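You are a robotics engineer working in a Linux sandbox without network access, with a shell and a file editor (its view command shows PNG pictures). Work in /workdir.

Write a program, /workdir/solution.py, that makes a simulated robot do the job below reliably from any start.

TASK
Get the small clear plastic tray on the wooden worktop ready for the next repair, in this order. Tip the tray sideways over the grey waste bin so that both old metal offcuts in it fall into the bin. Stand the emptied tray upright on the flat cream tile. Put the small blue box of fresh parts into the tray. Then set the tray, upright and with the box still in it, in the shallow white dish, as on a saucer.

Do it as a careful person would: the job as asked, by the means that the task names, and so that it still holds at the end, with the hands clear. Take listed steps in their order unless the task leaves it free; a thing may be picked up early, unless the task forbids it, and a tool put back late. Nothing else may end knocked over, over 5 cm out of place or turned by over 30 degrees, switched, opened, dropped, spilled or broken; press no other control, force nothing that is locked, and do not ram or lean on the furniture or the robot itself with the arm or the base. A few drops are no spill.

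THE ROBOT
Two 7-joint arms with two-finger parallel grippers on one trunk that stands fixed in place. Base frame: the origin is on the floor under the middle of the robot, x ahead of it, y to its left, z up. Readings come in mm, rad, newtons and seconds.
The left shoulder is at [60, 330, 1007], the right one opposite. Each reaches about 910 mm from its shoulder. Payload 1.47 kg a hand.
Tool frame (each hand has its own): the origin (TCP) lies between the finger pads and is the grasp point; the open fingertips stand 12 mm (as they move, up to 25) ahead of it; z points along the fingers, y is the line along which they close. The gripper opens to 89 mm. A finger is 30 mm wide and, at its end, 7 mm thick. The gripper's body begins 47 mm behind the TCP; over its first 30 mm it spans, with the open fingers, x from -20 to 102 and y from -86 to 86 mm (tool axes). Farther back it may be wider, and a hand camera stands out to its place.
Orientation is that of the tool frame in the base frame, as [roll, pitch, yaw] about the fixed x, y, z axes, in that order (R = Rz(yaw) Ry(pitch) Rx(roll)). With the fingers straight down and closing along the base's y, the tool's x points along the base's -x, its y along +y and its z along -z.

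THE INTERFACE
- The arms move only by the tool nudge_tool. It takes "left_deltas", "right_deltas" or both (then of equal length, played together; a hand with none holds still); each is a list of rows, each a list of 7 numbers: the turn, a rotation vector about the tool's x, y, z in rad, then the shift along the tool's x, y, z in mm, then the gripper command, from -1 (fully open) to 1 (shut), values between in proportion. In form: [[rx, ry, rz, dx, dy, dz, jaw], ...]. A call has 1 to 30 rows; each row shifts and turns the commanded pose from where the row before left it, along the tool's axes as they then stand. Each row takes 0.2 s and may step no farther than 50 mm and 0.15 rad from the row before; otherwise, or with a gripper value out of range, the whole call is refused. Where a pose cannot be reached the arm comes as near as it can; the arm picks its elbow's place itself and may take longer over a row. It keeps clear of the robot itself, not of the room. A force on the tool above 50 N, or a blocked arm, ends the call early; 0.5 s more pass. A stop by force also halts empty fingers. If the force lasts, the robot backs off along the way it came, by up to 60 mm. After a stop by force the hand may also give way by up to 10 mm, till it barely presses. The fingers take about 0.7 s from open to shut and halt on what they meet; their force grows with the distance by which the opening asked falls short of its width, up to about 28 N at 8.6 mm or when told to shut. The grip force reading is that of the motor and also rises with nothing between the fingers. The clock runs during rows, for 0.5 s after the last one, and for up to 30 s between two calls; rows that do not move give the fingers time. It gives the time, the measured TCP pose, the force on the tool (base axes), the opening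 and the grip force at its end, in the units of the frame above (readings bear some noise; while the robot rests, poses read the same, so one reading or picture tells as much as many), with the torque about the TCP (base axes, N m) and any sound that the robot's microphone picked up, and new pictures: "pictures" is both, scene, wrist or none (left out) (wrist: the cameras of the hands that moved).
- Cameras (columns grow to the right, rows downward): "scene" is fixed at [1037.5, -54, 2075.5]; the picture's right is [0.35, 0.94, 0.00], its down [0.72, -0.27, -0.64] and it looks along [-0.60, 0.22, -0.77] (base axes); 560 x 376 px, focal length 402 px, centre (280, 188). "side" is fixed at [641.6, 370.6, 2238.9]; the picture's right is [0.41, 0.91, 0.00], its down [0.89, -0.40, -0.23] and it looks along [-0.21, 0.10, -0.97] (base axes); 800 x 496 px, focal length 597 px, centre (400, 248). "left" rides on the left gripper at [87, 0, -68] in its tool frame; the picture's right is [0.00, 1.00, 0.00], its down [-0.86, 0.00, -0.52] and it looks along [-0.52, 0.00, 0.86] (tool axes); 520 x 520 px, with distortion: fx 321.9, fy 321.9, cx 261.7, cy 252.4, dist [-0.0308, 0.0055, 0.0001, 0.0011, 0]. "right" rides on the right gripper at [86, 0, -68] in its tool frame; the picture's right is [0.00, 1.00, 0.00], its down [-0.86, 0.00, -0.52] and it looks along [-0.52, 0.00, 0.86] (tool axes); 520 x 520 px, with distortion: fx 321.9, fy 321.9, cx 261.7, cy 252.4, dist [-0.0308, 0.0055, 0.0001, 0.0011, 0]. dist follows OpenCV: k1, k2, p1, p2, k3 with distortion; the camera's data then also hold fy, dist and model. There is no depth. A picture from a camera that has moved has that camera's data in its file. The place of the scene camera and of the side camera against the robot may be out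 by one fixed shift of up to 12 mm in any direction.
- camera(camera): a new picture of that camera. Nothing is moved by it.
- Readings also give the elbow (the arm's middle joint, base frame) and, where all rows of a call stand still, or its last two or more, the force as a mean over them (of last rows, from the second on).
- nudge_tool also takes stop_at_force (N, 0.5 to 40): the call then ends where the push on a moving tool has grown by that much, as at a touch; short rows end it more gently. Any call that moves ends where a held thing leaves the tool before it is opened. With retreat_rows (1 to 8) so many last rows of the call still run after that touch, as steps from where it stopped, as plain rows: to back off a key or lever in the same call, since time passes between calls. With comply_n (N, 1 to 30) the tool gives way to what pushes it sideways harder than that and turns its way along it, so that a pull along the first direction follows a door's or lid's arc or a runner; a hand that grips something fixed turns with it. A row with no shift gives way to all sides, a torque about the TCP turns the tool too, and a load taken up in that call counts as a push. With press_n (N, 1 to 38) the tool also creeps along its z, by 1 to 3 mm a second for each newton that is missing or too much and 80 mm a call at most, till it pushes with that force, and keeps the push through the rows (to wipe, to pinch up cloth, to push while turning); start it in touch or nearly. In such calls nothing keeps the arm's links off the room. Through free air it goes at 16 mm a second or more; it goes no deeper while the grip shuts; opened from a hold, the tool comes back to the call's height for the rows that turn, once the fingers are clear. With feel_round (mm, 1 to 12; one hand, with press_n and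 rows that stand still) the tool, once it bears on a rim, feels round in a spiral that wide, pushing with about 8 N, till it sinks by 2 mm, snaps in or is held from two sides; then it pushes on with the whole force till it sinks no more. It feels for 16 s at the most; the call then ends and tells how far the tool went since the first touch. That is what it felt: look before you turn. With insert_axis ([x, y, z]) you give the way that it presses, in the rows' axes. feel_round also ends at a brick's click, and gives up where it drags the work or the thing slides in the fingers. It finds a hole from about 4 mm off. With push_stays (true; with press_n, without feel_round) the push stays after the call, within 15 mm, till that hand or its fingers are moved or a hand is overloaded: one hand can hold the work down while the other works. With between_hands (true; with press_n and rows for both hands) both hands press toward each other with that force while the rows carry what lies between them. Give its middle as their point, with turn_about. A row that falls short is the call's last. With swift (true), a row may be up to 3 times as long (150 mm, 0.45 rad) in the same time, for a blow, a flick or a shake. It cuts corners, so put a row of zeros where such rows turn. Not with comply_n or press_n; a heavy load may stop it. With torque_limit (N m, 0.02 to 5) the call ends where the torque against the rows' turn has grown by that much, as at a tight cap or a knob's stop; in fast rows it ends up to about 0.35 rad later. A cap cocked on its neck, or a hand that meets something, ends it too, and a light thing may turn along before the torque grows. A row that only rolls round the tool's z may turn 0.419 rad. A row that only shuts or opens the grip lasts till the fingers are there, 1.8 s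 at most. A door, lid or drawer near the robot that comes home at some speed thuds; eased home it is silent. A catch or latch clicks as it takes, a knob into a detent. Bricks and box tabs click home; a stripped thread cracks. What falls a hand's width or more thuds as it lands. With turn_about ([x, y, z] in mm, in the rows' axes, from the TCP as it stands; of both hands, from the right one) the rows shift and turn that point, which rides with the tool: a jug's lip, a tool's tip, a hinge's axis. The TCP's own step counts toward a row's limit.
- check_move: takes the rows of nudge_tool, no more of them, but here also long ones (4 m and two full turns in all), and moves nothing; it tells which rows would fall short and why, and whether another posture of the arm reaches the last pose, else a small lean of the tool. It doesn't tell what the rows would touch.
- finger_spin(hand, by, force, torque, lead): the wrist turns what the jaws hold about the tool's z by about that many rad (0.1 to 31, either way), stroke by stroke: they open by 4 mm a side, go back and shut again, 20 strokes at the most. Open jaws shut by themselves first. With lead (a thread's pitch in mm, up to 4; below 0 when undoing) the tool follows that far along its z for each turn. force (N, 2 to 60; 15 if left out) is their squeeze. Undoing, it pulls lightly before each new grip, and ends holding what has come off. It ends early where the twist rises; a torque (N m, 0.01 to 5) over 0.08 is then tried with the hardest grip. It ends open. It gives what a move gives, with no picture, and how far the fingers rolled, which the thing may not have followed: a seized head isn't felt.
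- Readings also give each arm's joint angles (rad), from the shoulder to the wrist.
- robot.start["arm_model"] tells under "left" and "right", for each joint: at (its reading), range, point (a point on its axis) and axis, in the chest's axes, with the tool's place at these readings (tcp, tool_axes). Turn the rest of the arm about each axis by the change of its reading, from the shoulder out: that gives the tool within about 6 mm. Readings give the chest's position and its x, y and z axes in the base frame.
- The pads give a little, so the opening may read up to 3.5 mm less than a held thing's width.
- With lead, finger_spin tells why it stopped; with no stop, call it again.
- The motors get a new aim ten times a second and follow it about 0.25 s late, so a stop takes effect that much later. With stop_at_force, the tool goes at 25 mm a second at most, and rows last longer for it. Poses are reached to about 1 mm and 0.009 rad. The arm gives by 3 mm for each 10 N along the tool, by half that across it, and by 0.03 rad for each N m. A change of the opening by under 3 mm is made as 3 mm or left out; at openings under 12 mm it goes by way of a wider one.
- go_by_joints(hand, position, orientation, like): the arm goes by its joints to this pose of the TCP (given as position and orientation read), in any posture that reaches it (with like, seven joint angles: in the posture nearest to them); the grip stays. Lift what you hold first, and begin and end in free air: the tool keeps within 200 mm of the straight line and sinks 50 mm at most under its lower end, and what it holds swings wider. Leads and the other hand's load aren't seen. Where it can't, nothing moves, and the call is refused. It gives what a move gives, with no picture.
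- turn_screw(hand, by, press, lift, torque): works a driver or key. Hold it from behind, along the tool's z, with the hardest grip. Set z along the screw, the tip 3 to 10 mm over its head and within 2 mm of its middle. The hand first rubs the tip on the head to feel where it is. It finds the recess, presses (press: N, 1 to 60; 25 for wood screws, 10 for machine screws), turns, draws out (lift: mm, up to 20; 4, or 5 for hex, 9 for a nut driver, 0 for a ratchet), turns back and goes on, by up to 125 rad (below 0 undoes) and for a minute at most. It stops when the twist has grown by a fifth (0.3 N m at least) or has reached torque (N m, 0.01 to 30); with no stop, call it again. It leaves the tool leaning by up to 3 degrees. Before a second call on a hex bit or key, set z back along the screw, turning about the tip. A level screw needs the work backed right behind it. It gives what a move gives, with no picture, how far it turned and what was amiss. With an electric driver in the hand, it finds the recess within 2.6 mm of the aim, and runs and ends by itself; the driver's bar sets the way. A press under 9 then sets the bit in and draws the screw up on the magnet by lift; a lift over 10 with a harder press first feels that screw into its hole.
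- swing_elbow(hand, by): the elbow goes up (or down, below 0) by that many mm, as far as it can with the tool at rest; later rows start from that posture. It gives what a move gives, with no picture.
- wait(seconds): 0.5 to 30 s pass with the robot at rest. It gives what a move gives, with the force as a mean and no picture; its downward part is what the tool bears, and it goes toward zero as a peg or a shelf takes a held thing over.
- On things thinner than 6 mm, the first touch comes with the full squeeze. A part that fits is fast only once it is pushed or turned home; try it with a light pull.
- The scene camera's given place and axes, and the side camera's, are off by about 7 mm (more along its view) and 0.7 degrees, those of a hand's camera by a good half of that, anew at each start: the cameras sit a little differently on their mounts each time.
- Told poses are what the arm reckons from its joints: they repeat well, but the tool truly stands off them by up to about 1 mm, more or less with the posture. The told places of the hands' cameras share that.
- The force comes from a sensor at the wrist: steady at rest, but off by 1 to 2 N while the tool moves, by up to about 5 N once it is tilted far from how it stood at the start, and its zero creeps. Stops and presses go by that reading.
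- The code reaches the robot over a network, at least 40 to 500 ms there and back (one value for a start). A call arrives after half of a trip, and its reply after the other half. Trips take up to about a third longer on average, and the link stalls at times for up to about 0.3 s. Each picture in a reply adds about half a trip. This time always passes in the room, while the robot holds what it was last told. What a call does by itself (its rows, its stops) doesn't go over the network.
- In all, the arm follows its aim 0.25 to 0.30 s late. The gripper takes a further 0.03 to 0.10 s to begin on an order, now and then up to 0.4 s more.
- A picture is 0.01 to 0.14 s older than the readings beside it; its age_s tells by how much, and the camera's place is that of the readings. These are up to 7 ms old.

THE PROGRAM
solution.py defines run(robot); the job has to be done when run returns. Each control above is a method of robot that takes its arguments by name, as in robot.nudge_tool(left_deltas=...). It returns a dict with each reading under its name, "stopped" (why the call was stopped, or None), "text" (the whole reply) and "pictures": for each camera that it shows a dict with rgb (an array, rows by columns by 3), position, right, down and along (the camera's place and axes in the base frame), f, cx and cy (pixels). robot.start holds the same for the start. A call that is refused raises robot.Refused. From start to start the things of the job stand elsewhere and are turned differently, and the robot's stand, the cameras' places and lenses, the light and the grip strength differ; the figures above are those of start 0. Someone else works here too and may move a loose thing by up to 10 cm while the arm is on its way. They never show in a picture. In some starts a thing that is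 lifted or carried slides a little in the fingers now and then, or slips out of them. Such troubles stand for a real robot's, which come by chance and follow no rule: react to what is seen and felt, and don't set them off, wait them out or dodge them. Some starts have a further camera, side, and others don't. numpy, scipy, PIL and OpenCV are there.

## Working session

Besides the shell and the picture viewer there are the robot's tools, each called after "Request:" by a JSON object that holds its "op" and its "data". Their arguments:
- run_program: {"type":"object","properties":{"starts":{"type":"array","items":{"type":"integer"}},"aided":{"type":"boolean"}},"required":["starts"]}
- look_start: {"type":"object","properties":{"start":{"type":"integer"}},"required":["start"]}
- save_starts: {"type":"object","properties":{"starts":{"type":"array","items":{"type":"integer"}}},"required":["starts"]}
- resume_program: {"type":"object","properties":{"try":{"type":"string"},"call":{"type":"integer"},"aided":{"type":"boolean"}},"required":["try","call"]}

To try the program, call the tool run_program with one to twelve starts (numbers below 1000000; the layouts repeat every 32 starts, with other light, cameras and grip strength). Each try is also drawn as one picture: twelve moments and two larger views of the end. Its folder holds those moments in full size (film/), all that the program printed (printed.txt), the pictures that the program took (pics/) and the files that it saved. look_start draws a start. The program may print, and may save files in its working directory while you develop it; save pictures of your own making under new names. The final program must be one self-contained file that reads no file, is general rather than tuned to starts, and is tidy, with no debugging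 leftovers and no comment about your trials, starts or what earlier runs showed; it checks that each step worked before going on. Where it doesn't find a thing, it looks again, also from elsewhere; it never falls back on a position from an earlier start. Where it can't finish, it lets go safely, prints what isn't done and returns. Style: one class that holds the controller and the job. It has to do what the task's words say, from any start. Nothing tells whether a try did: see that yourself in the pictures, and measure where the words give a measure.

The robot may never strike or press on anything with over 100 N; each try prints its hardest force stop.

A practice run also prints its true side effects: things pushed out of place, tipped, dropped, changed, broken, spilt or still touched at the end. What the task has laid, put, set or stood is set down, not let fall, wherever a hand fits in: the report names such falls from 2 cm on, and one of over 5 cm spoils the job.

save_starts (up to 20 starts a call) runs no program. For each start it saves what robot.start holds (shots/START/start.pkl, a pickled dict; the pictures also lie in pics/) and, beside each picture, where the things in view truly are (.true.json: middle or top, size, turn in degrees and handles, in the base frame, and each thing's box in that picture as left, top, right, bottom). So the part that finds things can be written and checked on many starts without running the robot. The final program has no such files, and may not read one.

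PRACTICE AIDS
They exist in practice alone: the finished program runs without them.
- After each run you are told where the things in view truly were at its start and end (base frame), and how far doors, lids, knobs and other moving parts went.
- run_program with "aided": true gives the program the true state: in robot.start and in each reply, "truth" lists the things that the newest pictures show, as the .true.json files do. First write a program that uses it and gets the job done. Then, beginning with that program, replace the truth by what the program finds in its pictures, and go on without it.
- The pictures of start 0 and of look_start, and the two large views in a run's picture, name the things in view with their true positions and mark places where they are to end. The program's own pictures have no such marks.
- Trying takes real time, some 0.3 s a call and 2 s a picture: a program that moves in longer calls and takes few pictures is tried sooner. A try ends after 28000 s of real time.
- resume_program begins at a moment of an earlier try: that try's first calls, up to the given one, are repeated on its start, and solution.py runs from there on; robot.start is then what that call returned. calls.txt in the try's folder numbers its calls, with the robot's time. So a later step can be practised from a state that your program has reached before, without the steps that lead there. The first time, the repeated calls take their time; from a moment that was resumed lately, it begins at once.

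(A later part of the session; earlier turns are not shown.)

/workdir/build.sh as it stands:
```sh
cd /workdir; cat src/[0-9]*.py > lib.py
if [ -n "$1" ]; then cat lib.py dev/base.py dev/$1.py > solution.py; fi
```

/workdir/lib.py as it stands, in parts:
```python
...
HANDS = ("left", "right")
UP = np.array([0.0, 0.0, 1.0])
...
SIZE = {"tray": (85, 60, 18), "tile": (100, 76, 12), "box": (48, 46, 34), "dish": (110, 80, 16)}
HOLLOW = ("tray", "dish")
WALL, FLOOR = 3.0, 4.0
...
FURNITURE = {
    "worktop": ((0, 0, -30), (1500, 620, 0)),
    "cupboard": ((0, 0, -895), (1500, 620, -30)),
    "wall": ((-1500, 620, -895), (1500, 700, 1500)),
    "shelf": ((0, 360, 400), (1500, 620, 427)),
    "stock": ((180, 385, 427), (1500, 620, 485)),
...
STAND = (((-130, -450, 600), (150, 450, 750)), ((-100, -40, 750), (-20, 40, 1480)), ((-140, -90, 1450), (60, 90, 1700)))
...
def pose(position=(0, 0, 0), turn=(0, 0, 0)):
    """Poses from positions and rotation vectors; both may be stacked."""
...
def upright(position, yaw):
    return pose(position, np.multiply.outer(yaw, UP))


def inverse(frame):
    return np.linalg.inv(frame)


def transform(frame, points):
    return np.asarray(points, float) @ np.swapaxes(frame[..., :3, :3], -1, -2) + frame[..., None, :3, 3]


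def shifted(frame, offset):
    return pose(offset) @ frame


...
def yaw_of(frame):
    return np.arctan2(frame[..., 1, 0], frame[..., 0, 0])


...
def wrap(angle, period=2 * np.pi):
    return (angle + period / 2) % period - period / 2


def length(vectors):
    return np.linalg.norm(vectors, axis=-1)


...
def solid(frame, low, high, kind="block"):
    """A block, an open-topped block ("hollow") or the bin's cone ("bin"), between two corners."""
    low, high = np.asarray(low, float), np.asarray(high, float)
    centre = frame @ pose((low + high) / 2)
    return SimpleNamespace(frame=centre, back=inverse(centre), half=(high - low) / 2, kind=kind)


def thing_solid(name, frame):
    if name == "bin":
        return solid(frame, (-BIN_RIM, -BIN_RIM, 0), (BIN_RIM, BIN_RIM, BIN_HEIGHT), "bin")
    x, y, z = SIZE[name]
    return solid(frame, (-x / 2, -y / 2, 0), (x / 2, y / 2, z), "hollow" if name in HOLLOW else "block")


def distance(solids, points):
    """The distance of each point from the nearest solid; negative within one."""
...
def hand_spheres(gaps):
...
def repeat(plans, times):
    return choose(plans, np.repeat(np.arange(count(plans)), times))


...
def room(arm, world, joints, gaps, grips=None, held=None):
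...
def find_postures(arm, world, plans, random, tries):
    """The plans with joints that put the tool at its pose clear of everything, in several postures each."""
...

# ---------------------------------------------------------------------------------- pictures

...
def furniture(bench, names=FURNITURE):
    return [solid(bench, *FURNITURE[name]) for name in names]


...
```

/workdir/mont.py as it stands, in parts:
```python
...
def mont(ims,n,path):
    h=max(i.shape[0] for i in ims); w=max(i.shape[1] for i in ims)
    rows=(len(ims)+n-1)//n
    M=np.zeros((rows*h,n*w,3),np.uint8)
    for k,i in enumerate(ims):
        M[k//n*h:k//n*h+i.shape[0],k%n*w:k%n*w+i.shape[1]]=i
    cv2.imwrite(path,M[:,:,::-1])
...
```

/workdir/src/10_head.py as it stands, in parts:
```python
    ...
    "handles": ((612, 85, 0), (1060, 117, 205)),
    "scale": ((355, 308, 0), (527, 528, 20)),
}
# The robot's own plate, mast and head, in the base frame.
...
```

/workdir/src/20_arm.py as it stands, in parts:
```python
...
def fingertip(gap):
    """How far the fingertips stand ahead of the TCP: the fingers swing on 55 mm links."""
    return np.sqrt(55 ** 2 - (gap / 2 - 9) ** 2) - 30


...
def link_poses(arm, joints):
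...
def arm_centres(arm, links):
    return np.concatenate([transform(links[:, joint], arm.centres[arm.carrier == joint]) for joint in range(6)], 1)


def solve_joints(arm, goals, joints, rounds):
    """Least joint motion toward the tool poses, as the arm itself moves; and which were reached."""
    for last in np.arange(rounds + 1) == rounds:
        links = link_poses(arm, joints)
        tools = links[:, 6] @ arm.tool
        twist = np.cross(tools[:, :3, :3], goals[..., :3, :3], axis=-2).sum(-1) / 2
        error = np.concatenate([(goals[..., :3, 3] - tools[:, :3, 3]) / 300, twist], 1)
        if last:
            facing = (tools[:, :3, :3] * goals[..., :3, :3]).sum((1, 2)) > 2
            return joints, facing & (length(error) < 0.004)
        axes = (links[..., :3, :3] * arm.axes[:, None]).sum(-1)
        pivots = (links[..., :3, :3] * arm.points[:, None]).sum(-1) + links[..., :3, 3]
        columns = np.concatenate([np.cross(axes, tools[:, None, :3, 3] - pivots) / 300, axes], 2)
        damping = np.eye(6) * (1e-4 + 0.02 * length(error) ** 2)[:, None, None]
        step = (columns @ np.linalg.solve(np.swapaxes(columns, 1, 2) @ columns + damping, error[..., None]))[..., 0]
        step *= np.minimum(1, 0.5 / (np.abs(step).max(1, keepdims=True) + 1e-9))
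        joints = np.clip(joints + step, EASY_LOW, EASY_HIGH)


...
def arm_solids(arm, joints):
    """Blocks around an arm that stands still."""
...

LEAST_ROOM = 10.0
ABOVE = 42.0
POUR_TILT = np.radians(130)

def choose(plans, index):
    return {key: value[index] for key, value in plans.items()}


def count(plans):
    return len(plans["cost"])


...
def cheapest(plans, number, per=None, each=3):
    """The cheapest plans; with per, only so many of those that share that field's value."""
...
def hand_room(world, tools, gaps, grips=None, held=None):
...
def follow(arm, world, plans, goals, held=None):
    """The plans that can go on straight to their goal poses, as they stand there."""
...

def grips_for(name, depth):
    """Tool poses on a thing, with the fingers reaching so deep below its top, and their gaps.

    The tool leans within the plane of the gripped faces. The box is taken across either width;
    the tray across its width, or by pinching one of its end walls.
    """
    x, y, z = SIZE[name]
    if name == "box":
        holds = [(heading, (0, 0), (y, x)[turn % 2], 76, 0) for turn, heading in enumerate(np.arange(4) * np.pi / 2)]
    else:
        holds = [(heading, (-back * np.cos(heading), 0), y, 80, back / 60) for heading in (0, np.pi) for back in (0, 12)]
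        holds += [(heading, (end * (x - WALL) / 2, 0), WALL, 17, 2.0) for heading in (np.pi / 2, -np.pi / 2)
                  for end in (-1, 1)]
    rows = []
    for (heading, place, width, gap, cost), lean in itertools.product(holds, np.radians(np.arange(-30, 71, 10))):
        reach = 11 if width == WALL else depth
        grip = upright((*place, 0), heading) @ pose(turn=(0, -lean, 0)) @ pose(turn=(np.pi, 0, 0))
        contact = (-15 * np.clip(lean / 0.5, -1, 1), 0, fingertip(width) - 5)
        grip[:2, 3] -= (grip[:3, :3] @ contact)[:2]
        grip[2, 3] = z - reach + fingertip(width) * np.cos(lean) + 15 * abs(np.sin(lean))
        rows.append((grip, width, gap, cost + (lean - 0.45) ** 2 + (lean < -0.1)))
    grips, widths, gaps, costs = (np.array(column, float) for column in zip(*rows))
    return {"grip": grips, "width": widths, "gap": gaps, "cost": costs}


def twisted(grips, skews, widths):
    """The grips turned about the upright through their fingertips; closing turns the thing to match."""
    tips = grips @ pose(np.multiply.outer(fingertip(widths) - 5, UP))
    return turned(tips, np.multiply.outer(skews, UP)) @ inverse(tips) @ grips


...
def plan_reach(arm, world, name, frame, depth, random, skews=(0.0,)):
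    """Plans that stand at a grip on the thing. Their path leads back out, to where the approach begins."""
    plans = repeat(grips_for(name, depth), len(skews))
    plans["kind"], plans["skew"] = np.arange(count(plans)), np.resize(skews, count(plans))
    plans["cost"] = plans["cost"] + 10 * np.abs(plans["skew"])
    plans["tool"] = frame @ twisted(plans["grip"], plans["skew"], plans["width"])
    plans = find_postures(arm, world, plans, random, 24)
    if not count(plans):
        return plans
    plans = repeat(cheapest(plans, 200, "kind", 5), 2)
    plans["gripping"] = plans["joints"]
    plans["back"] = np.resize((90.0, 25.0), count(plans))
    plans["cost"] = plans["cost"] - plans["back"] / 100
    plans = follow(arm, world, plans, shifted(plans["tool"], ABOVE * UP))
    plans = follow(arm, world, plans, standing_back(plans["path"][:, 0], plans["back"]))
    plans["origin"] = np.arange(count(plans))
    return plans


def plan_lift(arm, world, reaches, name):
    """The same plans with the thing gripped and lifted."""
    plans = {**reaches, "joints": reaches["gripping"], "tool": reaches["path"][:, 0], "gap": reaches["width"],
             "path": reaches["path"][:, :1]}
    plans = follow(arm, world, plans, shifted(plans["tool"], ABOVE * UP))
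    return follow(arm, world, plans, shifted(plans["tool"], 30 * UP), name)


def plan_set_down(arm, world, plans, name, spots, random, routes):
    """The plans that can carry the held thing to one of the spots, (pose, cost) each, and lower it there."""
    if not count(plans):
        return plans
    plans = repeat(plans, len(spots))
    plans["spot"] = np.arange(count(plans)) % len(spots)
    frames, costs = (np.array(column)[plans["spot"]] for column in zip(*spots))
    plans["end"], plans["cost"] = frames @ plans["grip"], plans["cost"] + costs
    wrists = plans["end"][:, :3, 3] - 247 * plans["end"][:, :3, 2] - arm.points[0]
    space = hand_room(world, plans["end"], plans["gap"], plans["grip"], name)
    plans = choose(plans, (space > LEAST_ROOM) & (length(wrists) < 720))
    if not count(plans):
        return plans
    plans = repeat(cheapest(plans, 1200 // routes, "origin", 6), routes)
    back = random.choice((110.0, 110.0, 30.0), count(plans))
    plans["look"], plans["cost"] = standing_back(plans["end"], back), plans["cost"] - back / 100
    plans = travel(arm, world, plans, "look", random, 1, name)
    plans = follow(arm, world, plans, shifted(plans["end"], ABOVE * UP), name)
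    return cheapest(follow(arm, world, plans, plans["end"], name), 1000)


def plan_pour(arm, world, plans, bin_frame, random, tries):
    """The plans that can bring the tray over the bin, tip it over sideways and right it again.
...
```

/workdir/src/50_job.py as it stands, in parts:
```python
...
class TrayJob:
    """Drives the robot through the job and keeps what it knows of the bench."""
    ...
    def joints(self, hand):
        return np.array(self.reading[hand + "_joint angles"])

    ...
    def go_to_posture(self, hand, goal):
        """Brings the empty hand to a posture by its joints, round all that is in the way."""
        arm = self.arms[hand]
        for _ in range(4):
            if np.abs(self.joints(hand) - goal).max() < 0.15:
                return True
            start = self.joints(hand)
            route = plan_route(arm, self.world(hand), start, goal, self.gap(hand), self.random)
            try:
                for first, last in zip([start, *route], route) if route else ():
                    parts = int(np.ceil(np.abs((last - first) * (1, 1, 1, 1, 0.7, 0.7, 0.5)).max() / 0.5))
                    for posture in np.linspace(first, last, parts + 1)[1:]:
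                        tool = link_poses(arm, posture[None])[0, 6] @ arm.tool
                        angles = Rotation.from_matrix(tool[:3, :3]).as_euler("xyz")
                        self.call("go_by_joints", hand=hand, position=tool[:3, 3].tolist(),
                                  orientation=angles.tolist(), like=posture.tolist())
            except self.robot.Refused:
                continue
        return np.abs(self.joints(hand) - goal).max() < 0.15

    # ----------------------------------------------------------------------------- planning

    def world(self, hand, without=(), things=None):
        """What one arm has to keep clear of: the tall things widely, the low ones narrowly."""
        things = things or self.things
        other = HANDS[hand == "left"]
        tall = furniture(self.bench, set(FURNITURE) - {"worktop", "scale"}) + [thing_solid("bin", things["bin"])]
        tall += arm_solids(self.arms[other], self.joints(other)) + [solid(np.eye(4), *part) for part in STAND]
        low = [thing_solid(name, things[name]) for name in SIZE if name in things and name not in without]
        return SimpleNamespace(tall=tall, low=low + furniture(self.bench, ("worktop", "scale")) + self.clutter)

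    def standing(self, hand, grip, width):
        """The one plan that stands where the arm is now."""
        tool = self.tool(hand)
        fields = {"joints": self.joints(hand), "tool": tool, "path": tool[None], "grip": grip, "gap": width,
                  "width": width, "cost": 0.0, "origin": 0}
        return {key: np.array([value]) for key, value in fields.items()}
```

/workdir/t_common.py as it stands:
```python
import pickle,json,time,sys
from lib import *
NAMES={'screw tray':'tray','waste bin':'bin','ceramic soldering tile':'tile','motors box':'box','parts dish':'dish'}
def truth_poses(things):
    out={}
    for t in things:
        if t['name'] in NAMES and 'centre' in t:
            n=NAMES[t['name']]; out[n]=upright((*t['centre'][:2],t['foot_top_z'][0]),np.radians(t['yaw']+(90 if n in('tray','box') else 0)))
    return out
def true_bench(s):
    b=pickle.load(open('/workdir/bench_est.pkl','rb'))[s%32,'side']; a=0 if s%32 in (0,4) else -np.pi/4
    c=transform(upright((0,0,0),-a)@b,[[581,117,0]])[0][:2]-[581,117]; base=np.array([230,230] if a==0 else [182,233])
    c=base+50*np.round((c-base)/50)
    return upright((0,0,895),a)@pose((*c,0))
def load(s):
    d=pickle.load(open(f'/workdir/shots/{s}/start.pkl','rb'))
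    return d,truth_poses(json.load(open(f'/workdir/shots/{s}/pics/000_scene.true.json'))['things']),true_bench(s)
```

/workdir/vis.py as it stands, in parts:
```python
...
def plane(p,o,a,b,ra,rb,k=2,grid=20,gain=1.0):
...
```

```bash
cd /workdir; python - <<'EOF'
import pickle,numpy as np
L=pickle.load(open('runs/008_start25/log.pkl','rb'))
for i,(c,k,r,n) in enumerate(L):
    if c=='go_by_joints' and i<66: print(i,np.round(k['like'],2),np.round(r['right_joint angles'],2),np.round(k['position']),r['right_position'],r['stopped'])
print(L[20][2]['text'][:600])
EOF
```

```text
2 [ 0.7  -0.45 -0.26  1.75 -0.12  1.65 -2.03] [ 0.69 -0.44 -0.26  1.74 -0.12  1.66 -2.04] [ 401. -220. 1224.] [401.4, -220.6, 1223.7] None
3 [ 0.25 -0.16  0.01  1.77  0.14  1.26 -1.47] [ 0.26 -0.16  0.    1.76  0.14  1.26 -1.47] [ 526. -174. 1155.] [526.5, -173.5, 1154.4] None
4 [-0.19  0.12  0.27  1.79  0.4   0.86 -0.91] [-0.16  0.12  0.25  1.79  0.4   0.86 -0.91] [ 653. -227. 1060.] [652.8, -227.5, 1059.7] None
21 [ 0.06  0.1   0.14  1.82 -0.01  0.84 -0.03] [-0.02  0.1   0.22  1.81 -0.02  0.85 -0.02] [ 640. -211. 1049.] [640.5, -211.1, 1048.8] None
22 [ 0.29  0.08  0.04  1.84 -0.42  0.83  0.86] [ 0.12  0.08  0.21  1.84 -0.44  0.84  0.87] [ 638. -193. 1061.] [638.3, -192.7, 1061.1] None
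23 [ 0.29  0.08  0.04  1.84 -0.42  0.83  0.86] [ 0.12  0.08  0.21  1.84 -0.44  0.84  0.87] [ 638. -193. 1061.] [638.2, -192.7, 1060.6] None
24 [ 0.29  0.08  0.04  1.84 -0.42  0.83  0.86] [ 0.12  0.08  0.21  1.84 -0.44  0.84  0.87] [ 638. -193. 1061.] [638.2, -192.7, 1060.6] None
25 [ 0.29  0.08  0.04  1.84 -0.42  0.83  0.86] [ 0.12  0.08  0.21  1.84 -0.44  0.84  0.87] [ 638. -193. 1061.] [638.2, -192.7, 1060.6] None
41 [ 0.13  0.2   0.14  1.61 -0.21  1.05  0.29] [ 0.07  0.2   0.21  1.61 -0.22  1.05  0.3 ] [ 652. -210. 1063.] [652.3, -209.1, 1063.5] None
42 [ 0.11  0.33  0.09  1.38  0.02  1.27 -0.3 ] [ 0.06  0.33  0.15  1.38  0.    1.27 -0.28] [ 657. -207. 1069.] [656.7, -207.0, 1068.2] None
58 [ 0.14  0.47  0.08  1.14 -0.01  1.45  0.6 ] [0.16 0.47 0.05 1.13 0.01 1.46 0.6 ] [ 667. -203. 1070.] [667.2, -202.7, 1069.5] None
59 [ 0.17  0.61  0.08  0.9  -0.04  1.63  1.5 ] [ 0.18  0.62  0.06  0.89 -0.04  1.64  1.5 ] [ 671. -200. 1068.] [671.1, -199.8, 1067.8] None
time_s: 29.1
left_position: [327.0, 329.9, 1229.8]
left_orientation: [-3.142, 0.0, -3.141]
left_ft_force: [0.0, 0.1, 0.1]
left_mean force: [-0.01, 0.02, 0.11]
left_ft_torque: [-0.01, -0.02, 0.0]
left_finger_gap: 88.8
left_gripper_force: 0.0
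left_joint angles: [1.564, -0.915, -0.569, 1.688, -0.559, 2.203, -2.306]
left_elbow: [86.9, 534.9, 1220.9]
right_position: [652.6, -226.6, 1060.3]
right_orientation: [3.14, -0.525, 0.787]
right_ft_force: [0.1, 0.1, 0.5]
right_mean force: [0.08, 0.1, 0.6]
right_ft_torque: [-0.05, 0.02, 0.0]
right_finger_gap: 76.4
right_gripper_force: 0.1
right_joint angles: 
```

```bash
cd /workdir
python - <<'EOF'
s=open('/workdir/src/20_arm.py').read()
s=s.replace("LEAST_ROOM = 10.0\nABOVE = 42.0\n","ABOVE, HOVER = 42.0, 4.0\n")
s=s.replace("LEAST_ROOM","world.least")
s=s.replace("POUR_TILT = np.radians(130)","POUR_TILT = np.radians(128)")
a=s.index('def grips_for'); b=s.index('def twisted')
s=s[:a]+'''def grips_for(name, depth):
    """Tool poses on a thing, with the fingers reaching so deep below its top, and their gaps.

    The tool leans within the plane of the gripped faces. The box is taken across either width;
    the tray across its width or by pinching an end wall; the dish by pinching any wall.
    """
    x, y, z = SIZE[name]
    along, across = (0, np.pi), (np.pi / 2, -np.pi / 2)
    pinches = [(heading, (end * (x - WALL) / 2, 0), WALL, 16, 1.5) for heading in across for end in (-1, 1)]
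    holds = {
        "box": [(heading, (0, 0), y, 76, 0) for heading in along] + [(heading, (0, 0), x, 76, 0) for heading in across],
        "tray": [(heading, (0, 0), y, 76, 0) for heading in along] + pinches,
        "dish": [(heading, (0, end * (y - WALL) / 2), WALL, 16, 0) for heading in along for end in (-1, 1)] + pinches,
    }
    rows = []
    for (heading, place, width, gap, cost), lean in itertools.product(holds[name], np.radians(np.arange(-20, 71, 10))):
        grip = upright((*place, 0), heading) @ pose(turn=(0, -lean, 0)) @ pose(turn=(np.pi, 0, 0))
        contact = (-15 * np.clip(lean / 0.5, -1, 1), 0, fingertip(width) - 5)
        grip[:2, 3] -= (grip[:3, :3] @ contact)[:2]
        tips = FLOOR + 3.5 if width == WALL else z - depth
        grip[2, 3] = tips + fingertip(width) * np.cos(lean) + 15 * abs(np.sin(lean))
        rows.append((grip, width, gap, cost + (lean - 0.45) ** 2 + (lean < -0.1)))
    grips, widths, gaps, costs = (np.array(column, float) for column in zip(*rows))
    return {"grip": grips, "width": widths, "gap": gaps, "cost": costs}


'''+s[b:]
s=s.replace('''    plans["tool"] = frame @ twisted(plans["grip"], plans["skew"], plans["width"])
''','''    plans["tool"] = frame @ twisted(plans["grip"], plans["skew"], plans["width"])
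    plans["grip"] = twisted(plans["grip"], plans["skew"] * np.where(np.abs(plans["skew"]) < 0.5, 0.35, 1), plans["width"])
    plans = choose(plans, (plans["skew"] == 0) | (plans["width"] > WALL))
''').replace('''"""The grips turned about the upright through their fingertips; closing turns the thing to match."""''','''"""The grips turned about the upright through their fingertips."""''')
s=s.replace('''    plans["end"], plans["cost"] = frames @ plans["grip"], plans["cost"] + costs
''','''    plans["end"], plans["cost"] = shifted(frames @ plans["grip"], HOVER * UP), plans["cost"] + costs
''').replace('''space = hand_room(world, plans["end"], plans["gap"], plans["grip"], name)''','''space = hand_room(world, plans["end"], plans["gap"] + RELEASE, plans["grip"], name)''')
s=s.replace("ABOVE, HOVER = 42.0, 4.0\n","ABOVE, HOVER, RELEASE = 42.0, 4.0, 9.0\n")
s=s.replace('''def solve_joints(''','''def same_posture(arm, first, second):
    centres = arm_centres(arm, link_poses(arm, np.array([first, second])))
    return length(centres[0] - centres[1]).max() < 25 and np.abs(first - second)[4:].max() < 0.5


def solve_joints(''')
open('/workdir/src/20_arm.py','w').write(s)

s=open('/workdir/src/50_job.py').read()
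s=s.replace("if np.abs(self.joints(hand) - goal).max() < 0.15:","if same_posture(arm, self.joints(hand), goal):").replace("return np.abs(self.joints(hand) - goal).max() < 0.15","return same_posture(arm, self.joints(hand), goal)")
s=s.replace("self.world(hand), start","self.world(hand, self.things), start")
a=s.index('    # ----------------------------------------------------------------------------- planning')
s=s[:a]+'''    # ----------------------------------------------------------------------------- planning

    def world(self, hand, things, carried=None, least=10.0):
        """What one arm has to keep clear of: the tall things widely, the low ones narrowly."""
        other = self.arms[HANDS[hand == "left"]]
        tall = furniture(self.bench, set(FURNITURE) - {"worktop", "scale"}) + [thing_solid("bin", things["bin"])]
        tall += arm_solids(other, other.rest) + [solid(np.eye(4), *part) for part in STAND]
        gone = (carried, "box") if carried == "tray" and lies_in(things, "box", "tray") else (carried,)
        low = [thing_solid(name, things[name]) for name in SIZE if name in things and name not in gone]
        return SimpleNamespace(tall=tall, low=low + furniture(self.bench, ("worktop", "scale")) + self.clutter, least=least)

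    def standing(self, hand, grip, width):
        """The one plan that stands where the arm is now."""
        tool = self.tool(hand)
        fields = {"joints": self.joints(hand), "tool": tool, "path": tool[None], "grip": grip, "gap": width,
                  "width": width, "cost": 0.0, "origin": 0}
        return {key: np.array([value]) for key, value in fields.items()}

    def can_follow(self, hand, goals, grip=np.eye(4), held=None):
        plans, world = self.standing(hand, grip, self.gap(hand)), self.world(hand, self.things, held, 4.0)
        for goal in goals:
            plans = follow(self.arms[hand], world, plans, goal, held)
        return count(plans) > 0

    def plan_step(self, step, things, skews=None):
        """The cheapest way for either hand to take the step's thing and bring it to one of its spots."""
        for skews in [skews] if skews else step.skews:
            ways = []
            for hand, arm in self.arms.items():
                reaches = plan_reach(arm, self.world(hand, things), step.name, things[step.name], step.depth, self.random, skews)
                if count(reaches):
                    world = self.world(hand, things, step.name)
                    plans = plan_lift(arm, world, cheapest(reaches, 100, "kind", 4), step.name)
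                    if step.pour:
                        plans = cheapest(plan_pour(arm, world, plans, things["bin"], self.random, 12), 40, "origin", 1)
                    plans = plan_set_down(arm, world, plans, step.name, step.spots(things), self.random, 2)
                    if count(plans):
                        ways.append(SimpleNamespace(hand=hand, cost=plans["cost"][0], spot=plans["spot"][0],
                                                    reach=choose(reaches, plans["origin"][0])))
            if ways:
                return min(ways, key=lambda way: way.cost)
        return None
'''
open('/workdir/src/50_job.py','w').write(s)
EOF
cat > src/40_steps.py <<'EOF'

# ------------------------------------------------------------------------------------- steps

SQUARE = ((0.0,),)
ASKEW = ((0.0,), (-0.2, 0.2), (-0.4, 0.4, -0.6, 0.6, np.pi / 4))


def seat(name):
    """How high over its own foot a thing bears another."""
    return FLOOR if name in HOLLOW else SIZE[name][2]


def lies_in(things, name, host):
    """Whether the one thing stands in or on the other."""
    if name not in things or host not in things:
        return False
    x, y, z = (inverse(things[host]) @ things[name])[:3, 3]
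    return abs(x) < SIZE[host][0] / 4 and abs(y) < SIZE[host][1] / 4 and abs(z - seat(host)) < 3


def make_step(name, host, depth, skews, places, pour=False):
    """A thing's move to its host. Each place is an x, a y and a yaw in the host's frame, and a cost."""
    def spots(things):
        return [(things[host] @ upright((x, y, seat(host)), yaw), cost) for x, y, yaw, cost in step.places]

    step = SimpleNamespace(name=name, host=host, depth=depth, skews=skews, places=places, spots=spots, pour=pour)
    return step


def tile_step(pour):
    places = [(0, 0, yaw, 2 * abs(np.sin(yaw))) for yaw in np.arange(12) * np.pi / 6]
    return make_step("tray", "tile", 14, SQUARE, places, pour)


def box_step():
    places = [(x, 0, turn * np.pi / 2, 0.5 * (turn % 2)) for x in (-10, 0, 10) for turn in range(4)]
    return make_step("box", "tray", 16, ASKEW, places)


def dish_step():
    places = [(x, y, yaw, abs(x) / 10 + abs(y)) for x, y in ((0, 0), (-4, 0), (4, 0), (0, -3), (0, 3)) for yaw in (0, np.pi)]
    return make_step("tray", "dish", 8, SQUARE, places)


def after(things, name, frame):
    """The things as they will stand when this one has gone there, with what it holds."""
    result = {**things, name: frame}
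    if name == "tray" and lies_in(things, "box", "tray"):
        result["box"] = frame @ inverse(things["tray"]) @ things["box"]
    return result
EOF
sh build.sh; cat > t_plan.py <<'EOF'
from t_common import *
class Fake: pass
def job(s):
    d,th,b=load(s); r=Fake(); r.start=d; j=TrayJob(r); j.bench=b; j.things=th; j.clutter=[solid(b,(110,360,0),(240,490,25))]
    return j
def desc(w):
    if not w: return '       none        '
    r=w.reach; return f"{w.hand[0]} w{r['width']:2.0f} l{np.degrees(np.arcsin(r['grip'][2,0])):3.0f} s{np.degrees(r['skew']):3.0f} c{w.cost:4.1f}"
if __name__=='__main__':
  for s in [int(a) for a in sys.argv[1:]] or range(31):
    j=job(s); th=j.things; t=time.time()
    w=j.plan_step(tile_step(True),th); line=f'{s:2d} pour '+desc(w)
    ws=[];wb=[]
    for f,c in tile_step(0).spots(th)[:6]:
        t2=after(th,'tray',f); wb.append(j.plan_step(box_step(),t2))
        ws.append(min((x for x in (j.plan_step(dish_step(),{**t2,'box':f@pose((x,0,4))}) for x in (-10,0,10)) if x),key=lambda w:w.cost,default=None))
    tot=[(a.cost if a else 30)+(b.cost if b else 30) for a,b in zip(wb,ws)]; i=np.argmin(tot)
    print(line,'| box',desc(wb[i]),'| dish',desc(ws[i]),np.round(tot).astype(int),f'{time.time()-t:.0f}s',flush=True)
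EOF
(python t_plan.py $(seq 0 2 30) > /tmp/a.txt &  python t_plan.py $(seq 1 2 29) > /tmp/b.txt; wait); sort -n /tmp/a.txt /tmp/b.txt
```

```text
 0 pour l w60 l 60 s  0 c 6.0 | box l w48 l 50 s  0 c-0.4 | dish        none         [31 30 30 31 30 30] 5s
 1 pour        none         | box r w48 l 40 s  0 c-0.6 | dish        none         [30 30 29 30 30 30] 3s
 2 pour        none         | box r w46 l 50 s  0 c-0.6 | dish r w 3 l 40 s  0 c 2.2 [ 2  2  2  3 29  2] 5s
 3 pour r w60 l 50 s  0 c 2.2 | box r w46 l 20 s  0 c-0.4 | dish r w 3 l 40 s  0 c 1.7 [1 2 3 2 2 2] 7s
 4 pour l w 3 l 50 s  0 c 8.5 | box l w46 l 30 s  0 c 2.0 | dish l w60 l 70 s  0 c 0.6 [ 5  3 38 10  5  3] 8s
 5 pour r w60 l 50 s  0 c 3.5 | box r w48 l 50 s  0 c-0.7 | dish r w60 l 40 s  0 c-0.1 [-1  0 -1  0  0  0] 10s
 6 pour r w60 l 50 s  0 c 2.2 | box r w46 l 40 s  0 c-1.0 | dish        none         [29 29 29 29 29 29] 6s
 7 pour r w 3 l 50 s  0 c 3.9 | box r w46 l 40 s  0 c-0.6 | dish        none         [30 29 29 29 29 30] 4s
 8 pour r w 3 l 40 s  0 c 3.6 | box r w48 l 70 s-11 c 7.5 | dish r w60 l 30 s  0 c-0.7 [8 7 9 7 7 9] 8s
 9 pour r w60 l 40 s  0 c 4.4 | box r w48 l 40 s  0 c-0.8 | dish        none         [29 29 30 30 29 29] 5s
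10 pour r w60 l 40 s  0 c 2.6 | box l w48 l 70 s  0 c 2.1 | dish r w 3 l 40 s  0 c 1.7 [4 5 6 5 4 4] 7s
11 pour r w 3 l 40 s  0 c 3.5 | box r w48 l 70 s  0 c 0.6 | dish        none         [31 31 32 31 31 31] 5s
12 pour r w 3 l 50 s  0 c 4.0 | box r w46 l 30 s  0 c-1.1 | dish        none         [29 29 29 29 30 29] 4s
13 pour r w60 l 40 s  0 c 2.6 | box r w48 l 40 s 11 c 2.8 | dish r w60 l 40 s  0 c-0.4 [2 4 3 3 3 3] 9s
14 pour r w 3 l 40 s  0 c 3.4 | box r w48 l 50 s 23 c 8.6 | dish r w 3 l 40 s  0 c 3.9 [35 20 12 37 43 38] 4s
15 pour r w 3 l 50 s  0 c 5.6 | box        none         | dish r w 3 l 40 s  0 c 1.9 [34 33 32 32 32 33] 4s
16 pour r w60 l 40 s  0 c 3.0 | box r w48 l 40 s  0 c 1.3 | dish r w 3 l 50 s  0 c 5.8 [ 9 10 32  8  7  7] 4s
17 pour r w60 l 30 s  0 c 2.5 | box r w48 l 30 s  0 c-0.9 | dish r w60 l 30 s  0 c-0.9 [-2 -2 -2 -2 -2 -2] 12s
18 pour r w60 l 40 s  0 c 2.6 | box r w48 l 30 s  0 c-0.9 | dish r w 3 l 40 s  0 c 2.4 [2 2 2 2 2 2] 7s
19 pour r w 3 l 40 s  0 c 6.1 | box r w46 l 70 s 11 c 2.9 | dish        none         [33 35 34 34 34 33] 4s
20 pour r w60 l 40 s  0 c 3.9 | box r w46 l 50 s-11 c 2.4 | dish        none         [33 33 33 33 32 32] 6s
21 pour r w 3 l 50 s  0 c 4.1 | box r w46 l 30 s  0 c-1.1 | dish r w 3 l 40 s  0 c 1.6 [1 1 1 1 1 1] 8s
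22 pour r w60 l 40 s  0 c 2.3 | box r w48 l 50 s  0 c 0.8 | dish r w 3 l 40 s  0 c 1.7 [3 4 3 3 2 3] 8s
23 pour r w60 l 40 s  0 c 2.2 | box r w48 l 50 s  0 c-0.8 | dish r w 3 l 40 s  0 c 2.0 [30  2  3  1  1  2] 5s
24 pour r w60 l 40 s  0 c 2.5 | box r w46 l 30 s  0 c-1.1 | dish        none         [29 30 29 29 29 29] 6s
25 pour r w60 l 50 s  0 c 3.2 | box r w48 l 30 s  0 c-0.9 | dish r w 3 l 40 s  0 c 4.1 [ 5 29  3  3  4  4] 6s
26 pour r w 3 l 40 s  0 c 3.6 | box r w48 l 50 s-11 c 2.1 | dish r w60 l 40 s  0 c 0.1 [4 2 2 2 3 3] 7s
27 pour r w60 l 40 s  0 c 4.8 | box r w46 l 40 s  0 c-0.8 | dish r w 3 l 40 s  0 c 1.6 [1 1 1 1 1 1] 6s
28 pour r w60 l 40 s  0 c 4.1 | box r w48 l 50 s  0 c-0.9 | dish r w 3 l 40 s  0 c 1.6 [30  1  1  1  1  1] 6s
29 pour r w 3 l 50 s  0 c 4.1 | box r w46 l 40 s  0 c-0.2 | dish        none         [30 30 30 30 30 30] 5s
30 pour r w 3 l 60 s  0 c 6.1 | box r w48 l 50 s  0 c 1.8 | dish        none         [34 33 33 32 32 32] 4s
```

```bash
cd /workdir; cat > t_dbg3.py <<'EOF'
from t_plan import *
import lib
for s in (0,1,6,7,9,11,12,19,20,24,29,30):
    j=job(s); th=dict(j.things); del th['box'],th['tray']; h='left' if s in(0,4) else 'right'; a=j.arms[h]
    w=j.world(h,th); b=inverse(j.bench)@th['dish']
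    print(s,'dish uv',b[:2,3].round(),'yaw',np.degrees(wrap(yaw_of(b),np.pi)).round(),'dist',length((th['dish'][:3,3]-a.points[0])[:2]).round())
    g=grips_for('tray',7); g=repeat(g,5); off=np.resize([(0,0,8),(-4,0,8),(4,0,8),(0,3,8),(0,-3,8)],(count(g),3))
    g['tool']=th['dish']@pose(off)@g['grip']; g['gap']=g['width']+9; g['k']=np.arange(count(g))//5
    w0=SimpleNamespace(tall=w.tall,low=w.low,least=-100)
    p=find_postures(a,w0,g,j.random,30)
    if not count(p): print('   unreachable'); continue
    p['room']=room(a,w,p['joints'],p['gap']); p['hr']=hand_room(w,p['tool'],p['gap']); p['cost']=-p['room']
    p=cheapest(p,4,'k',1)
    for i in range(count(p)):
        sp=hand_spheres(p['gap'][i:i+1])[0]; c=transform(p['tool'][i],sp[:,:3])
        print(f"    w{p['width'][i]:.0f} lean {np.degrees(np.arcsin(p['grip'][i,2,0])):.0f} head {np.degrees(yaw_of(p['tool'][i])):.0f} room {p['room'][i]:.0f} hand {p['hr'][i]:.0f} tall {(distance(w.tall,c)-sp[:,3]).min():.0f} low {(distance(w.low,c)-sp[:,3]).min():.1f}",p['joints'][i].round(2))
EOF
python t_dbg3.py
```

```text
0 dish uv [533. 240.] yaw -90.0 dist 743.0
    w3 lean 50 head 0 room 18 hand 18 tall 25 low 3.0 [ 0.12  0.6  -0.49  1.65  1.5   0.39 -1.47]
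    w3 lean 60 head 0 room 18 hand 18 tall 29 low 3.0 [ 0.49  0.8  -1.02  1.75  2.13  0.7  -1.77]
    w3 lean 70 head 0 room 17 hand 17 tall 33 low 2.9 [ 0.59  0.92 -1.16  1.85  2.49  0.89 -1.93]
    w3 lean -20 head 180 room 16 hand 16 tall 18 low 2.7 [ 0.23  0.96 -0.99  1.14  1.    1.14  2.42]
1 dish uv [537. 237.] yaw -90.0 dist 838.0
    w3 lean 50 head -45 room -11 hand -0 tall 21 low -0.1 [ 0.16  1.24  0.88  0.61 -1.7   1.39  1.53]
    w3 lean 60 head -45 room -25 hand 1 tall 22 low 0.2 [ 0.23  1.16  0.55  0.74 -1.6   1.3   1.69]
    w3 lean 70 head -45 room -38 hand 0 tall 26 low 0.0 [ 0.31  1.13  0.36  0.85 -1.64  1.28  1.85]
    w60 lean 70 head 45 room -42 hand -42 tall -33 low 4.1 [-0.49  1.33  1.17  1.26 -0.14  0.12 -1.1 ]
6 dish uv [524. 237.] yaw -90.0 dist 831.0
    w3 lean 50 head -45 room 18 hand 18 tall 34 low 3.0 [ 0.4   1.17  0.04  0.57 -0.92  1.19  1.47]
    w3 lean 60 head -45 room 18 hand 18 tall 37 low 3.0 [ 0.37  1.1   0.21  0.77 -1.31  1.2   1.7 ]
    w3 lean 70 head -45 room 9 hand 17 tall 42 low 2.9 [ 0.37  1.11  0.25  0.86 -1.54  1.26  1.87]
    w60 lean 40 head 45 room -26 hand -26 tall -21 low 5.4 [ 0.01  1.1   0.41  0.74  0.09  0.77 -0.74]
7 dish uv [531. 237.] yaw -90.0 dist 862.0
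    w3 lean 70 head -45 room 16 hand 17 tall 35 low 2.9 [ 0.24  1.33  0.67  0.56 -1.92  1.31  1.7 ]
    w3 lean 60 head -45 room -1 hand -1 tall 31 low -0.1 [ 0.3   1.27  0.3   0.5  -1.36  1.18  1.56]
    w60 lean 50 head 45 room -33 hand -34 tall -27 low 5.1 [-0.08  1.4   0.99  0.39 -0.39  0.82 -0.79]
    w60 lean 70 head 45 room -34 hand -34 tall -27 low 4.1 [ 0.18  1.08 -0.25  0.91  1.72  0.76 -1.79]
9 dish uv [512. 276.] yaw 47.0 dist 859.0
    w60 lean 40 head 2 room 31 hand 30 tall 27 low 5.1 [ 0.21  1.32  0.61  0.36 -0.9   0.89  0.5 ]
    w60 lean 50 head 2 room 30 hand 30 tall 29 low 5.1 [ 0.76  1.25 -0.99  0.92  0.99  0.47 -0.06]
    w60 lean 60 head 2 room 28 hand 28 tall 32 low 4.6 [ 0.46  1.   -0.36  1.12 -0.65  0.06  1.02]
    w60 lean 70 head 2 room 25 hand 25 tall 30 low 4.1 [ 0.38  1.01 -0.26  0.98 -1.79  0.12  2.07]
11 dish uv [494. 274.] yaw 73.0 dist 848.0
    w60 lean 50 head 28 room 31 hand 31 tall 26 low 5.1 [ 0.17  0.97  0.2   1.08  0.18  0.25 -0.43]
    w60 lean 40 head 28 room 29 hand 29 tall 23 low 5.4 [ 0.24  1.09  0.09  0.74  0.13  0.63 -0.31]
    w60 lean 60 head 28 room 28 hand 28 tall 29 low 4.7 [-0.37  1.42  1.3   1.08 -1.73  0.4   0.49]
    w60 lean 70 head 28 room 25 hand 25 tall 25 low 4.1 [ 0.01  1.33  1.03  0.47  2.39 -0.35  2.9 ]
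12 dish uv [526. 299.] yaw 3.0 dist 843.0
    w3 lean 60 head 48 room 17 hand 17 tall 28 low 2.9 [ 0.02  0.89  0.31  1.2   1.08  0.43 -1.59]
    w3 lean 50 head 48 room 16 hand 16 tall 29 low 2.7 [-0.15  0.99  0.62  1.13  0.17  0.44 -0.92]
    w3 lean 40 head 48 room 16 hand 16 tall 30 low 2.6 [ 0.26  1.02 -0.13  0.82  0.7   0.82 -0.98]
    w3 lean 70 head 48 room 1 hand 1 tall 27 low 0.5 [-0.41  1.15  1.05  1.34  0.59  0.12 -1.64]
19 dish uv [459. 303.] yaw 2.0 dist 813.0
    w3 lean 50 head 47 room 2 hand 2 tall 46 low 0.3 [-0.12  0.84  0.62  1.42  0.21  0.25 -0.86]
    w3 lean 40 head 47 room 1 hand 1 tall 46 low 0.2 [ 0.62  0.88 -0.54  1.16  1.09  0.77 -1.1 ]
    w3 lean 60 head 47 room 1 hand 1 tall 46 low 0.2 [-0.16  0.85  0.71  1.46  0.88  0.12 -1.55]
    w3 lean 30 head 47 room 0 hand 0 tall 46 low 0.1 [-0.06  1.08  0.84  0.89 -0.56  0.91 -0.32]
20 dish uv [481. 291.] yaw -87.0 dist 838.0
    w60 lean 50 head 48 room 25 hand 25 tall 20 low 5.1 [-0.31  1.28  1.1   0.9  -0.56  0.62 -0.64]
    w60 lean 60 head 48 room 24 hand 24 tall 19 low 4.7 [ 0.54  1.14 -0.9   1.03  1.94  1.   -1.57]
    w60 lean 70 head 48 room 24 hand 24 tall 19 low 4.1 [-0.1   0.99  0.41  1.11  1.3   0.49 -1.89]
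    w3 lean 50 head -42 room 16 hand 18 tall 46 low 3.0 [ 0.21  1.23  0.71  0.58 -1.54  1.3   1.49]
24 dish uv [517. 263.] yaw 62.0 dist 849.0
    w60 lean 60 head 17 room 26 hand 26 tall 21 low 4.7 [-0.19  1.12  0.72  1.07 -1.56  0.21  0.95]
    w60 lean 50 head 17 room 20 hand 20 tall 16 low 5.1 [ 0.33  0.97 -0.09  1.09  0.28  0.22 -0.23]
    w60 lean 70 head 17 room 19 hand 19 tall 20 low 4.1 [ 0.04  1.09  0.28  0.83 -2.41 -0.04  2.14]
    w60 lean 40 head 17 room 14 hand 14 tall 11 low 5.4 [ 0.23  1.08  0.08  0.77 -0.07  0.6  -0.01]
29 dish uv [488. 314.] yaw -90.0 dist 861.0
    w60 lean 50 head 45 room 8 hand 6 tall 13 low 1.1 [ 0.    1.42  1.02  0.35 -0.48  0.8  -0.71]
    w60 lean 60 head 45 room 4 hand 4 tall 13 low 0.6 [-0.31  1.4   1.2   0.89 -0.62  0.43 -0.67]
    w60 lean 70 head 45 room 0 hand 0 tall 16 low 0.1 [-0.12  1.11  0.6   0.99  1.02  0.35 -1.73]
30 dish uv [492. 282.] yaw 83.0 dist 836.0
    w60 lean 70 head 38 room 25 hand 25 tall 20 low 4.1 [ 0.23  0.9  -0.12  1.19  1.86  0.53 -1.99]
    w60 lean 60 head 38 room 24 hand 24 tall 19 low 4.7 [-0.44  1.26  1.06  1.2  -0.75  0.21 -0.35]
    w60 lean 50 head 38 room 22 hand 22 tall 18 low 5.1 [-0.02  0.96  0.35  1.07  0.41  0.41 -0.91]
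    w60 lean 40 head 38 room 20 hand 20 tall 16 low 5.4 [ 0.15  1.07  0.04  0.75  0.43  0.74 -0.74]
```

```bash
cd /workdir; cat > t_dbg.py <<'EOF'
from t_plan import *
import lib
f0=lib.follow
def f(arm,w,p,g,held=None):
    r=f0(arm,w,p,g,held)
    if count(p): print(count(p),'>',count(r),end='; ')
    if count(p) and not count(r):
        g=np.broadcast_to(g,p['tool'].shape)
        jj,ok=solve_joints(arm,g,p['joints'],30)
        print('\n end reach',ok.sum(),'hand room',np.percentile(hand_room(w,g,p['gap'],p['grip'],held),[0,50,100]).round(),'room',np.percentile(room(arm,w,jj,p['gap'],p['grip'],held),[0,50,100]).round(), 'kinds',{(int(a),int(b)) for a,b in zip(p['width'],np.degrees(np.arcsin(p['grip'][:,2,0])).round())})
    return r
lib.follow=f
for s in [int(a) for a in sys.argv[1:]]:
    j=job(s); th=j.things; print('==',s)
    fr=tile_step(0).spots(th)[0][0]
    print(desc(j.plan_step(dish_step(),{**th,'tray':fr,'box':fr@pose((0,0,4))})))
EOF
python t_dbg.py 9 11 24 12 0
```

```text
== 9
       none        
== 11
30 > 30; 30 > 27; 12 > 12; 12 > 8; 120 > 110; 110 > 100; 44 > 44; 44 > 44;        none        
== 24
110 > 90; 90 > 90; 36 > 36; 36 > 36;        none        
== 12
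34 > 22; 22 > 22; 12 > 12; 12 > 12; 110 > 110; 110 > 90; 36 > 36; 36 > 36;        none        
== 0
74 > 74; 74 > 68; 32 > 32; 32 > 32;        none        
```

```bash
cd /workdir; cat > /tmp/d.py <<'EOF'
import sys; sys.path.insert(0,'/workdir')
from t_plan import *
j=job(11); th=j.things; fr=tile_step(0).spots(th)[2][0]; th={**th,'tray':fr,'box':fr@pose((0,0,4))}
a=j.arms['right']; r=plan_reach(a,j.world('right',th),'tray',fr,8,j.random); w=j.world('right',th,'tray')
p=plan_lift(a,w,cheapest(r,100,'kind',1),'tray')
for f,c in dish_step().spots(th)[:2]:
    e=shifted(f@p['grip'],4*UP)
    print(p['width'],np.degrees(np.arcsin(p['grip'][:,2,0])).round(),hand_room(w,e,p['gap']+9,p['grip'],'tray').round(),hand_room(w,e,p['gap']+9).round(),length(e[:,:3,3]-247*e[:,:3,2]-a.points[0]).round())
EOF
python /tmp/d.py
```

```text
[60. 60. 60. 60. 60. 60. 60. 60. 60. 60. 60.] [ 30.  40.  20.  60.  10.  50.  70. -10.   0. -20.   0.] [-42. -42. -42. -42. -42. -42. -42. -42. -42. -42. -42.] [  4.  -1.   7.  -3.  10.  -4. -18.  10.  12.   7.  12.] [ 976. 1011.  941. 1067.  905. 1041. 1087.  905.  866.  941.  866.]
[60. 60. 60. 60. 60. 60. 60. 60. 60. 60. 60.] [ 30.  40.  20.  60.  10.  50.  70. -10.   0. -20.   0.] [-42. -42. -42. -42. -42. -42. -42. -42. -42. -42. -42.] [21. 25. 18. 22. 15. 24. 18. 15. 12. 18. 12.] [747. 705. 787. 636. 827. 667. 613. 827. 866. 787. 866.]
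```

```bash
cd /workdir; python - <<'EOF'
s=open('/workdir/src/10_head.py').read()
s=s.replace('''    "scale": ((355, 308, 0), (527, 528, 20)),\n''','')
open('/workdir/src/10_head.py','w').write(s)
s=open('/workdir/src/50_job.py').read()
s=s.replace('set(FURNITURE) - {"worktop", "scale"}','[name for name in FURNITURE if name != "worktop"]').replace('("worktop", "scale")','["worktop"]')
open('/workdir/src/50_job.py','w').write(s)
EOF
sh build.sh; (python t_plan.py $(seq 0 2 30) > /tmp/a.txt &  python t_plan.py $(seq 1 2 29) > /tmp/b.txt; wait); sort -n /tmp/a.txt /tmp/b.txt
cat > /tmp/v.py <<'EOF'
import sys; sys.path.insert(0,'/workdir')
from t_common import *
import vis,mont
ims=[]
for s in (0,1,2,6,7,9,12,15,19,20,29,30):
    d,th,b=load(s)
    im=vis.plane(d['pictures']['side'],b[:3,3],b[:3,0],b[:3,1],(0,700),(-20,560),0.6,100)[::-1].copy()
    cv2.putText(im,str(s),(5,25),0,1,(255,0,0),2); ims.append(im)
mont.mont(ims,4,'view/plans.png')
EOF
python /tmp/v.py
```

```text
 0 pour l w60 l 60 s  0 c 6.0 | box l w48 l 50 s  0 c-0.4 | dish        none         [31 30 30 31 30 30] 5s
 1 pour        none         | box r w48 l 40 s  0 c-0.6 | dish        none         [30 30 29 30 30 30] 3s
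 2 pour        none         | box r w46 l 50 s  0 c-0.6 | dish r w 3 l 40 s  0 c 2.2 [ 2  2  2  3 29  2] 4s
 3 pour r w60 l 50 s  0 c 2.2 | box r w46 l 20 s  0 c-0.4 | dish r w 3 l 40 s  0 c 1.7 [1 2 3 2 2 2] 6s
 4 pour l w 3 l 50 s  0 c 7.8 | box l w46 l 30 s  0 c 1.7 | dish l w60 l 70 s  0 c 0.6 [ 2  2 12 10  9  3] 7s
 5 pour r w60 l 50 s  0 c 3.5 | box r w48 l 50 s  0 c-0.7 | dish r w60 l 40 s  0 c-0.1 [-1  0 -1  0  0  0] 9s
 6 pour r w60 l 50 s  0 c 2.2 | box r w46 l 40 s  0 c-1.0 | dish        none         [29 29 29 29 29 29] 5s
 7 pour r w 3 l 50 s  0 c 3.9 | box r w46 l 40 s  0 c-0.6 | dish        none         [30 29 29 29 29 30] 4s
 8 pour r w 3 l 40 s  0 c 3.6 | box r w48 l 70 s-11 c 6.1 | dish r w60 l 30 s  0 c-0.7 [6 6 7 5 6 8] 7s
 9 pour r w60 l 40 s  0 c 4.4 | box r w48 l 50 s  0 c-0.3 | dish r w60 l 50 s  0 c 0.3 [29 29  0  1  2 29] 5s
10 pour r w60 l 40 s  0 c 2.6 | box l w48 l 70 s  0 c 2.1 | dish r w 3 l 40 s  0 c 1.7 [4 5 6 5 4 4] 6s
11 pour r w 3 l 40 s  0 c 3.5 | box r w48 l 70 s  0 c 0.7 | dish r w60 l 50 s  0 c-0.2 [1 0 2 1 2 1] 7s
12 pour r w 3 l 50 s  0 c 5.2 | box r w46 l 30 s  0 c-1.1 | dish        none         [29 29 29 29 30 29] 4s
13 pour r w60 l 40 s  0 c 2.6 | box r w48 l 40 s 11 c 2.8 | dish r w60 l 40 s  0 c-0.4 [2 4 3 3 3 3] 8s
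14 pour r w 3 l 40 s  0 c 3.4 | box r w48 l 50 s 23 c 8.0 | dish r w 3 l 40 s  0 c 3.9 [35 20 12 36 43 37] 4s
15 pour r w 3 l 50 s  0 c 5.6 | box        none         | dish r w 3 l 40 s  0 c 1.9 [34 33 32 32 32 33] 4s
16 pour r w60 l 40 s  0 c 3.0 | box r w48 l 50 s  0 c 0.4 | dish r w 3 l 50 s  0 c 5.8 [30  9 31  9  6  6] 4s
17 pour r w60 l 30 s  0 c 2.5 | box r w48 l 30 s  0 c-0.9 | dish r w60 l 30 s  0 c-0.9 [-2 -2 -2 -2 -2 -2] 11s
18 pour r w60 l 40 s  0 c 2.6 | box r w48 l 30 s  0 c-0.9 | dish r w 3 l 40 s  0 c 2.4 [2 2 2 2 2 2] 7s
19 pour r w 3 l 40 s  0 c 6.1 | box r w46 l 70 s 11 c 2.9 | dish r w 3 l 40 s  0 c 3.3 [ 6  8 34 34  7 34] 4s
20 pour r w60 l 40 s  0 c 3.9 | box r w46 l 50 s-11 c 1.2 | dish r w60 l 50 s  0 c 0.3 [32 32  3  2  1  2] 7s
21 pour r w 3 l 50 s  0 c 4.1 | box r w46 l 30 s  0 c-1.1 | dish r w 3 l 40 s  0 c 1.6 [1 1 1 1 1 1] 7s
22 pour r w60 l 40 s  0 c 2.3 | box r w48 l 50 s  0 c-0.7 | dish r w 3 l 40 s  0 c 1.7 [1 2 1 1 1 1] 7s
23 pour r w60 l 40 s  0 c 2.2 | box r w48 l 50 s  0 c-0.8 | dish r w 3 l 40 s  0 c 2.0 [30  2  3  1  1  2] 4s
24 pour r w60 l 40 s  0 c 2.5 | box r w46 l 30 s  0 c-1.1 | dish r w60 l 60 s  0 c-0.0 [-1  3  0 -1 -1 -1] 8s
25 pour r w60 l 50 s  0 c 3.2 | box r w48 l 30 s  0 c-0.9 | dish r w 3 l 40 s  0 c 4.1 [ 5 29  3  3  4  4] 6s
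26 pour r w 3 l 40 s  0 c 3.6 | box r w48 l 50 s-11 c 2.1 | dish r w60 l 40 s  0 c 0.1 [4 2 2 2 3 3] 8s
27 pour r w60 l 40 s  0 c 4.8 | box r w46 l 40 s  0 c-0.8 | dish r w 3 l 40 s  0 c 1.6 [1 1 1 1 1 1] 6s
28 pour r w60 l 40 s  0 c 4.1 | box r w48 l 50 s  0 c-0.9 | dish r w 3 l 40 s  0 c 1.6 [30  1  1  1  1  1] 5s
29 pour r w 3 l 50 s  0 c 4.1 | box r w46 l 40 s  0 c-0.8 | dish r w60 l 60 s  0 c 0.6 [ 0  0 29  4  1  1] 7s
30 pour r w 3 l 60 s  0 c 6.1 | box r w48 l 50 s  0 c-0.3 | dish r w60 l 40 s  0 c 0.6 [ 2  0  1 31 30  0] 5s
```

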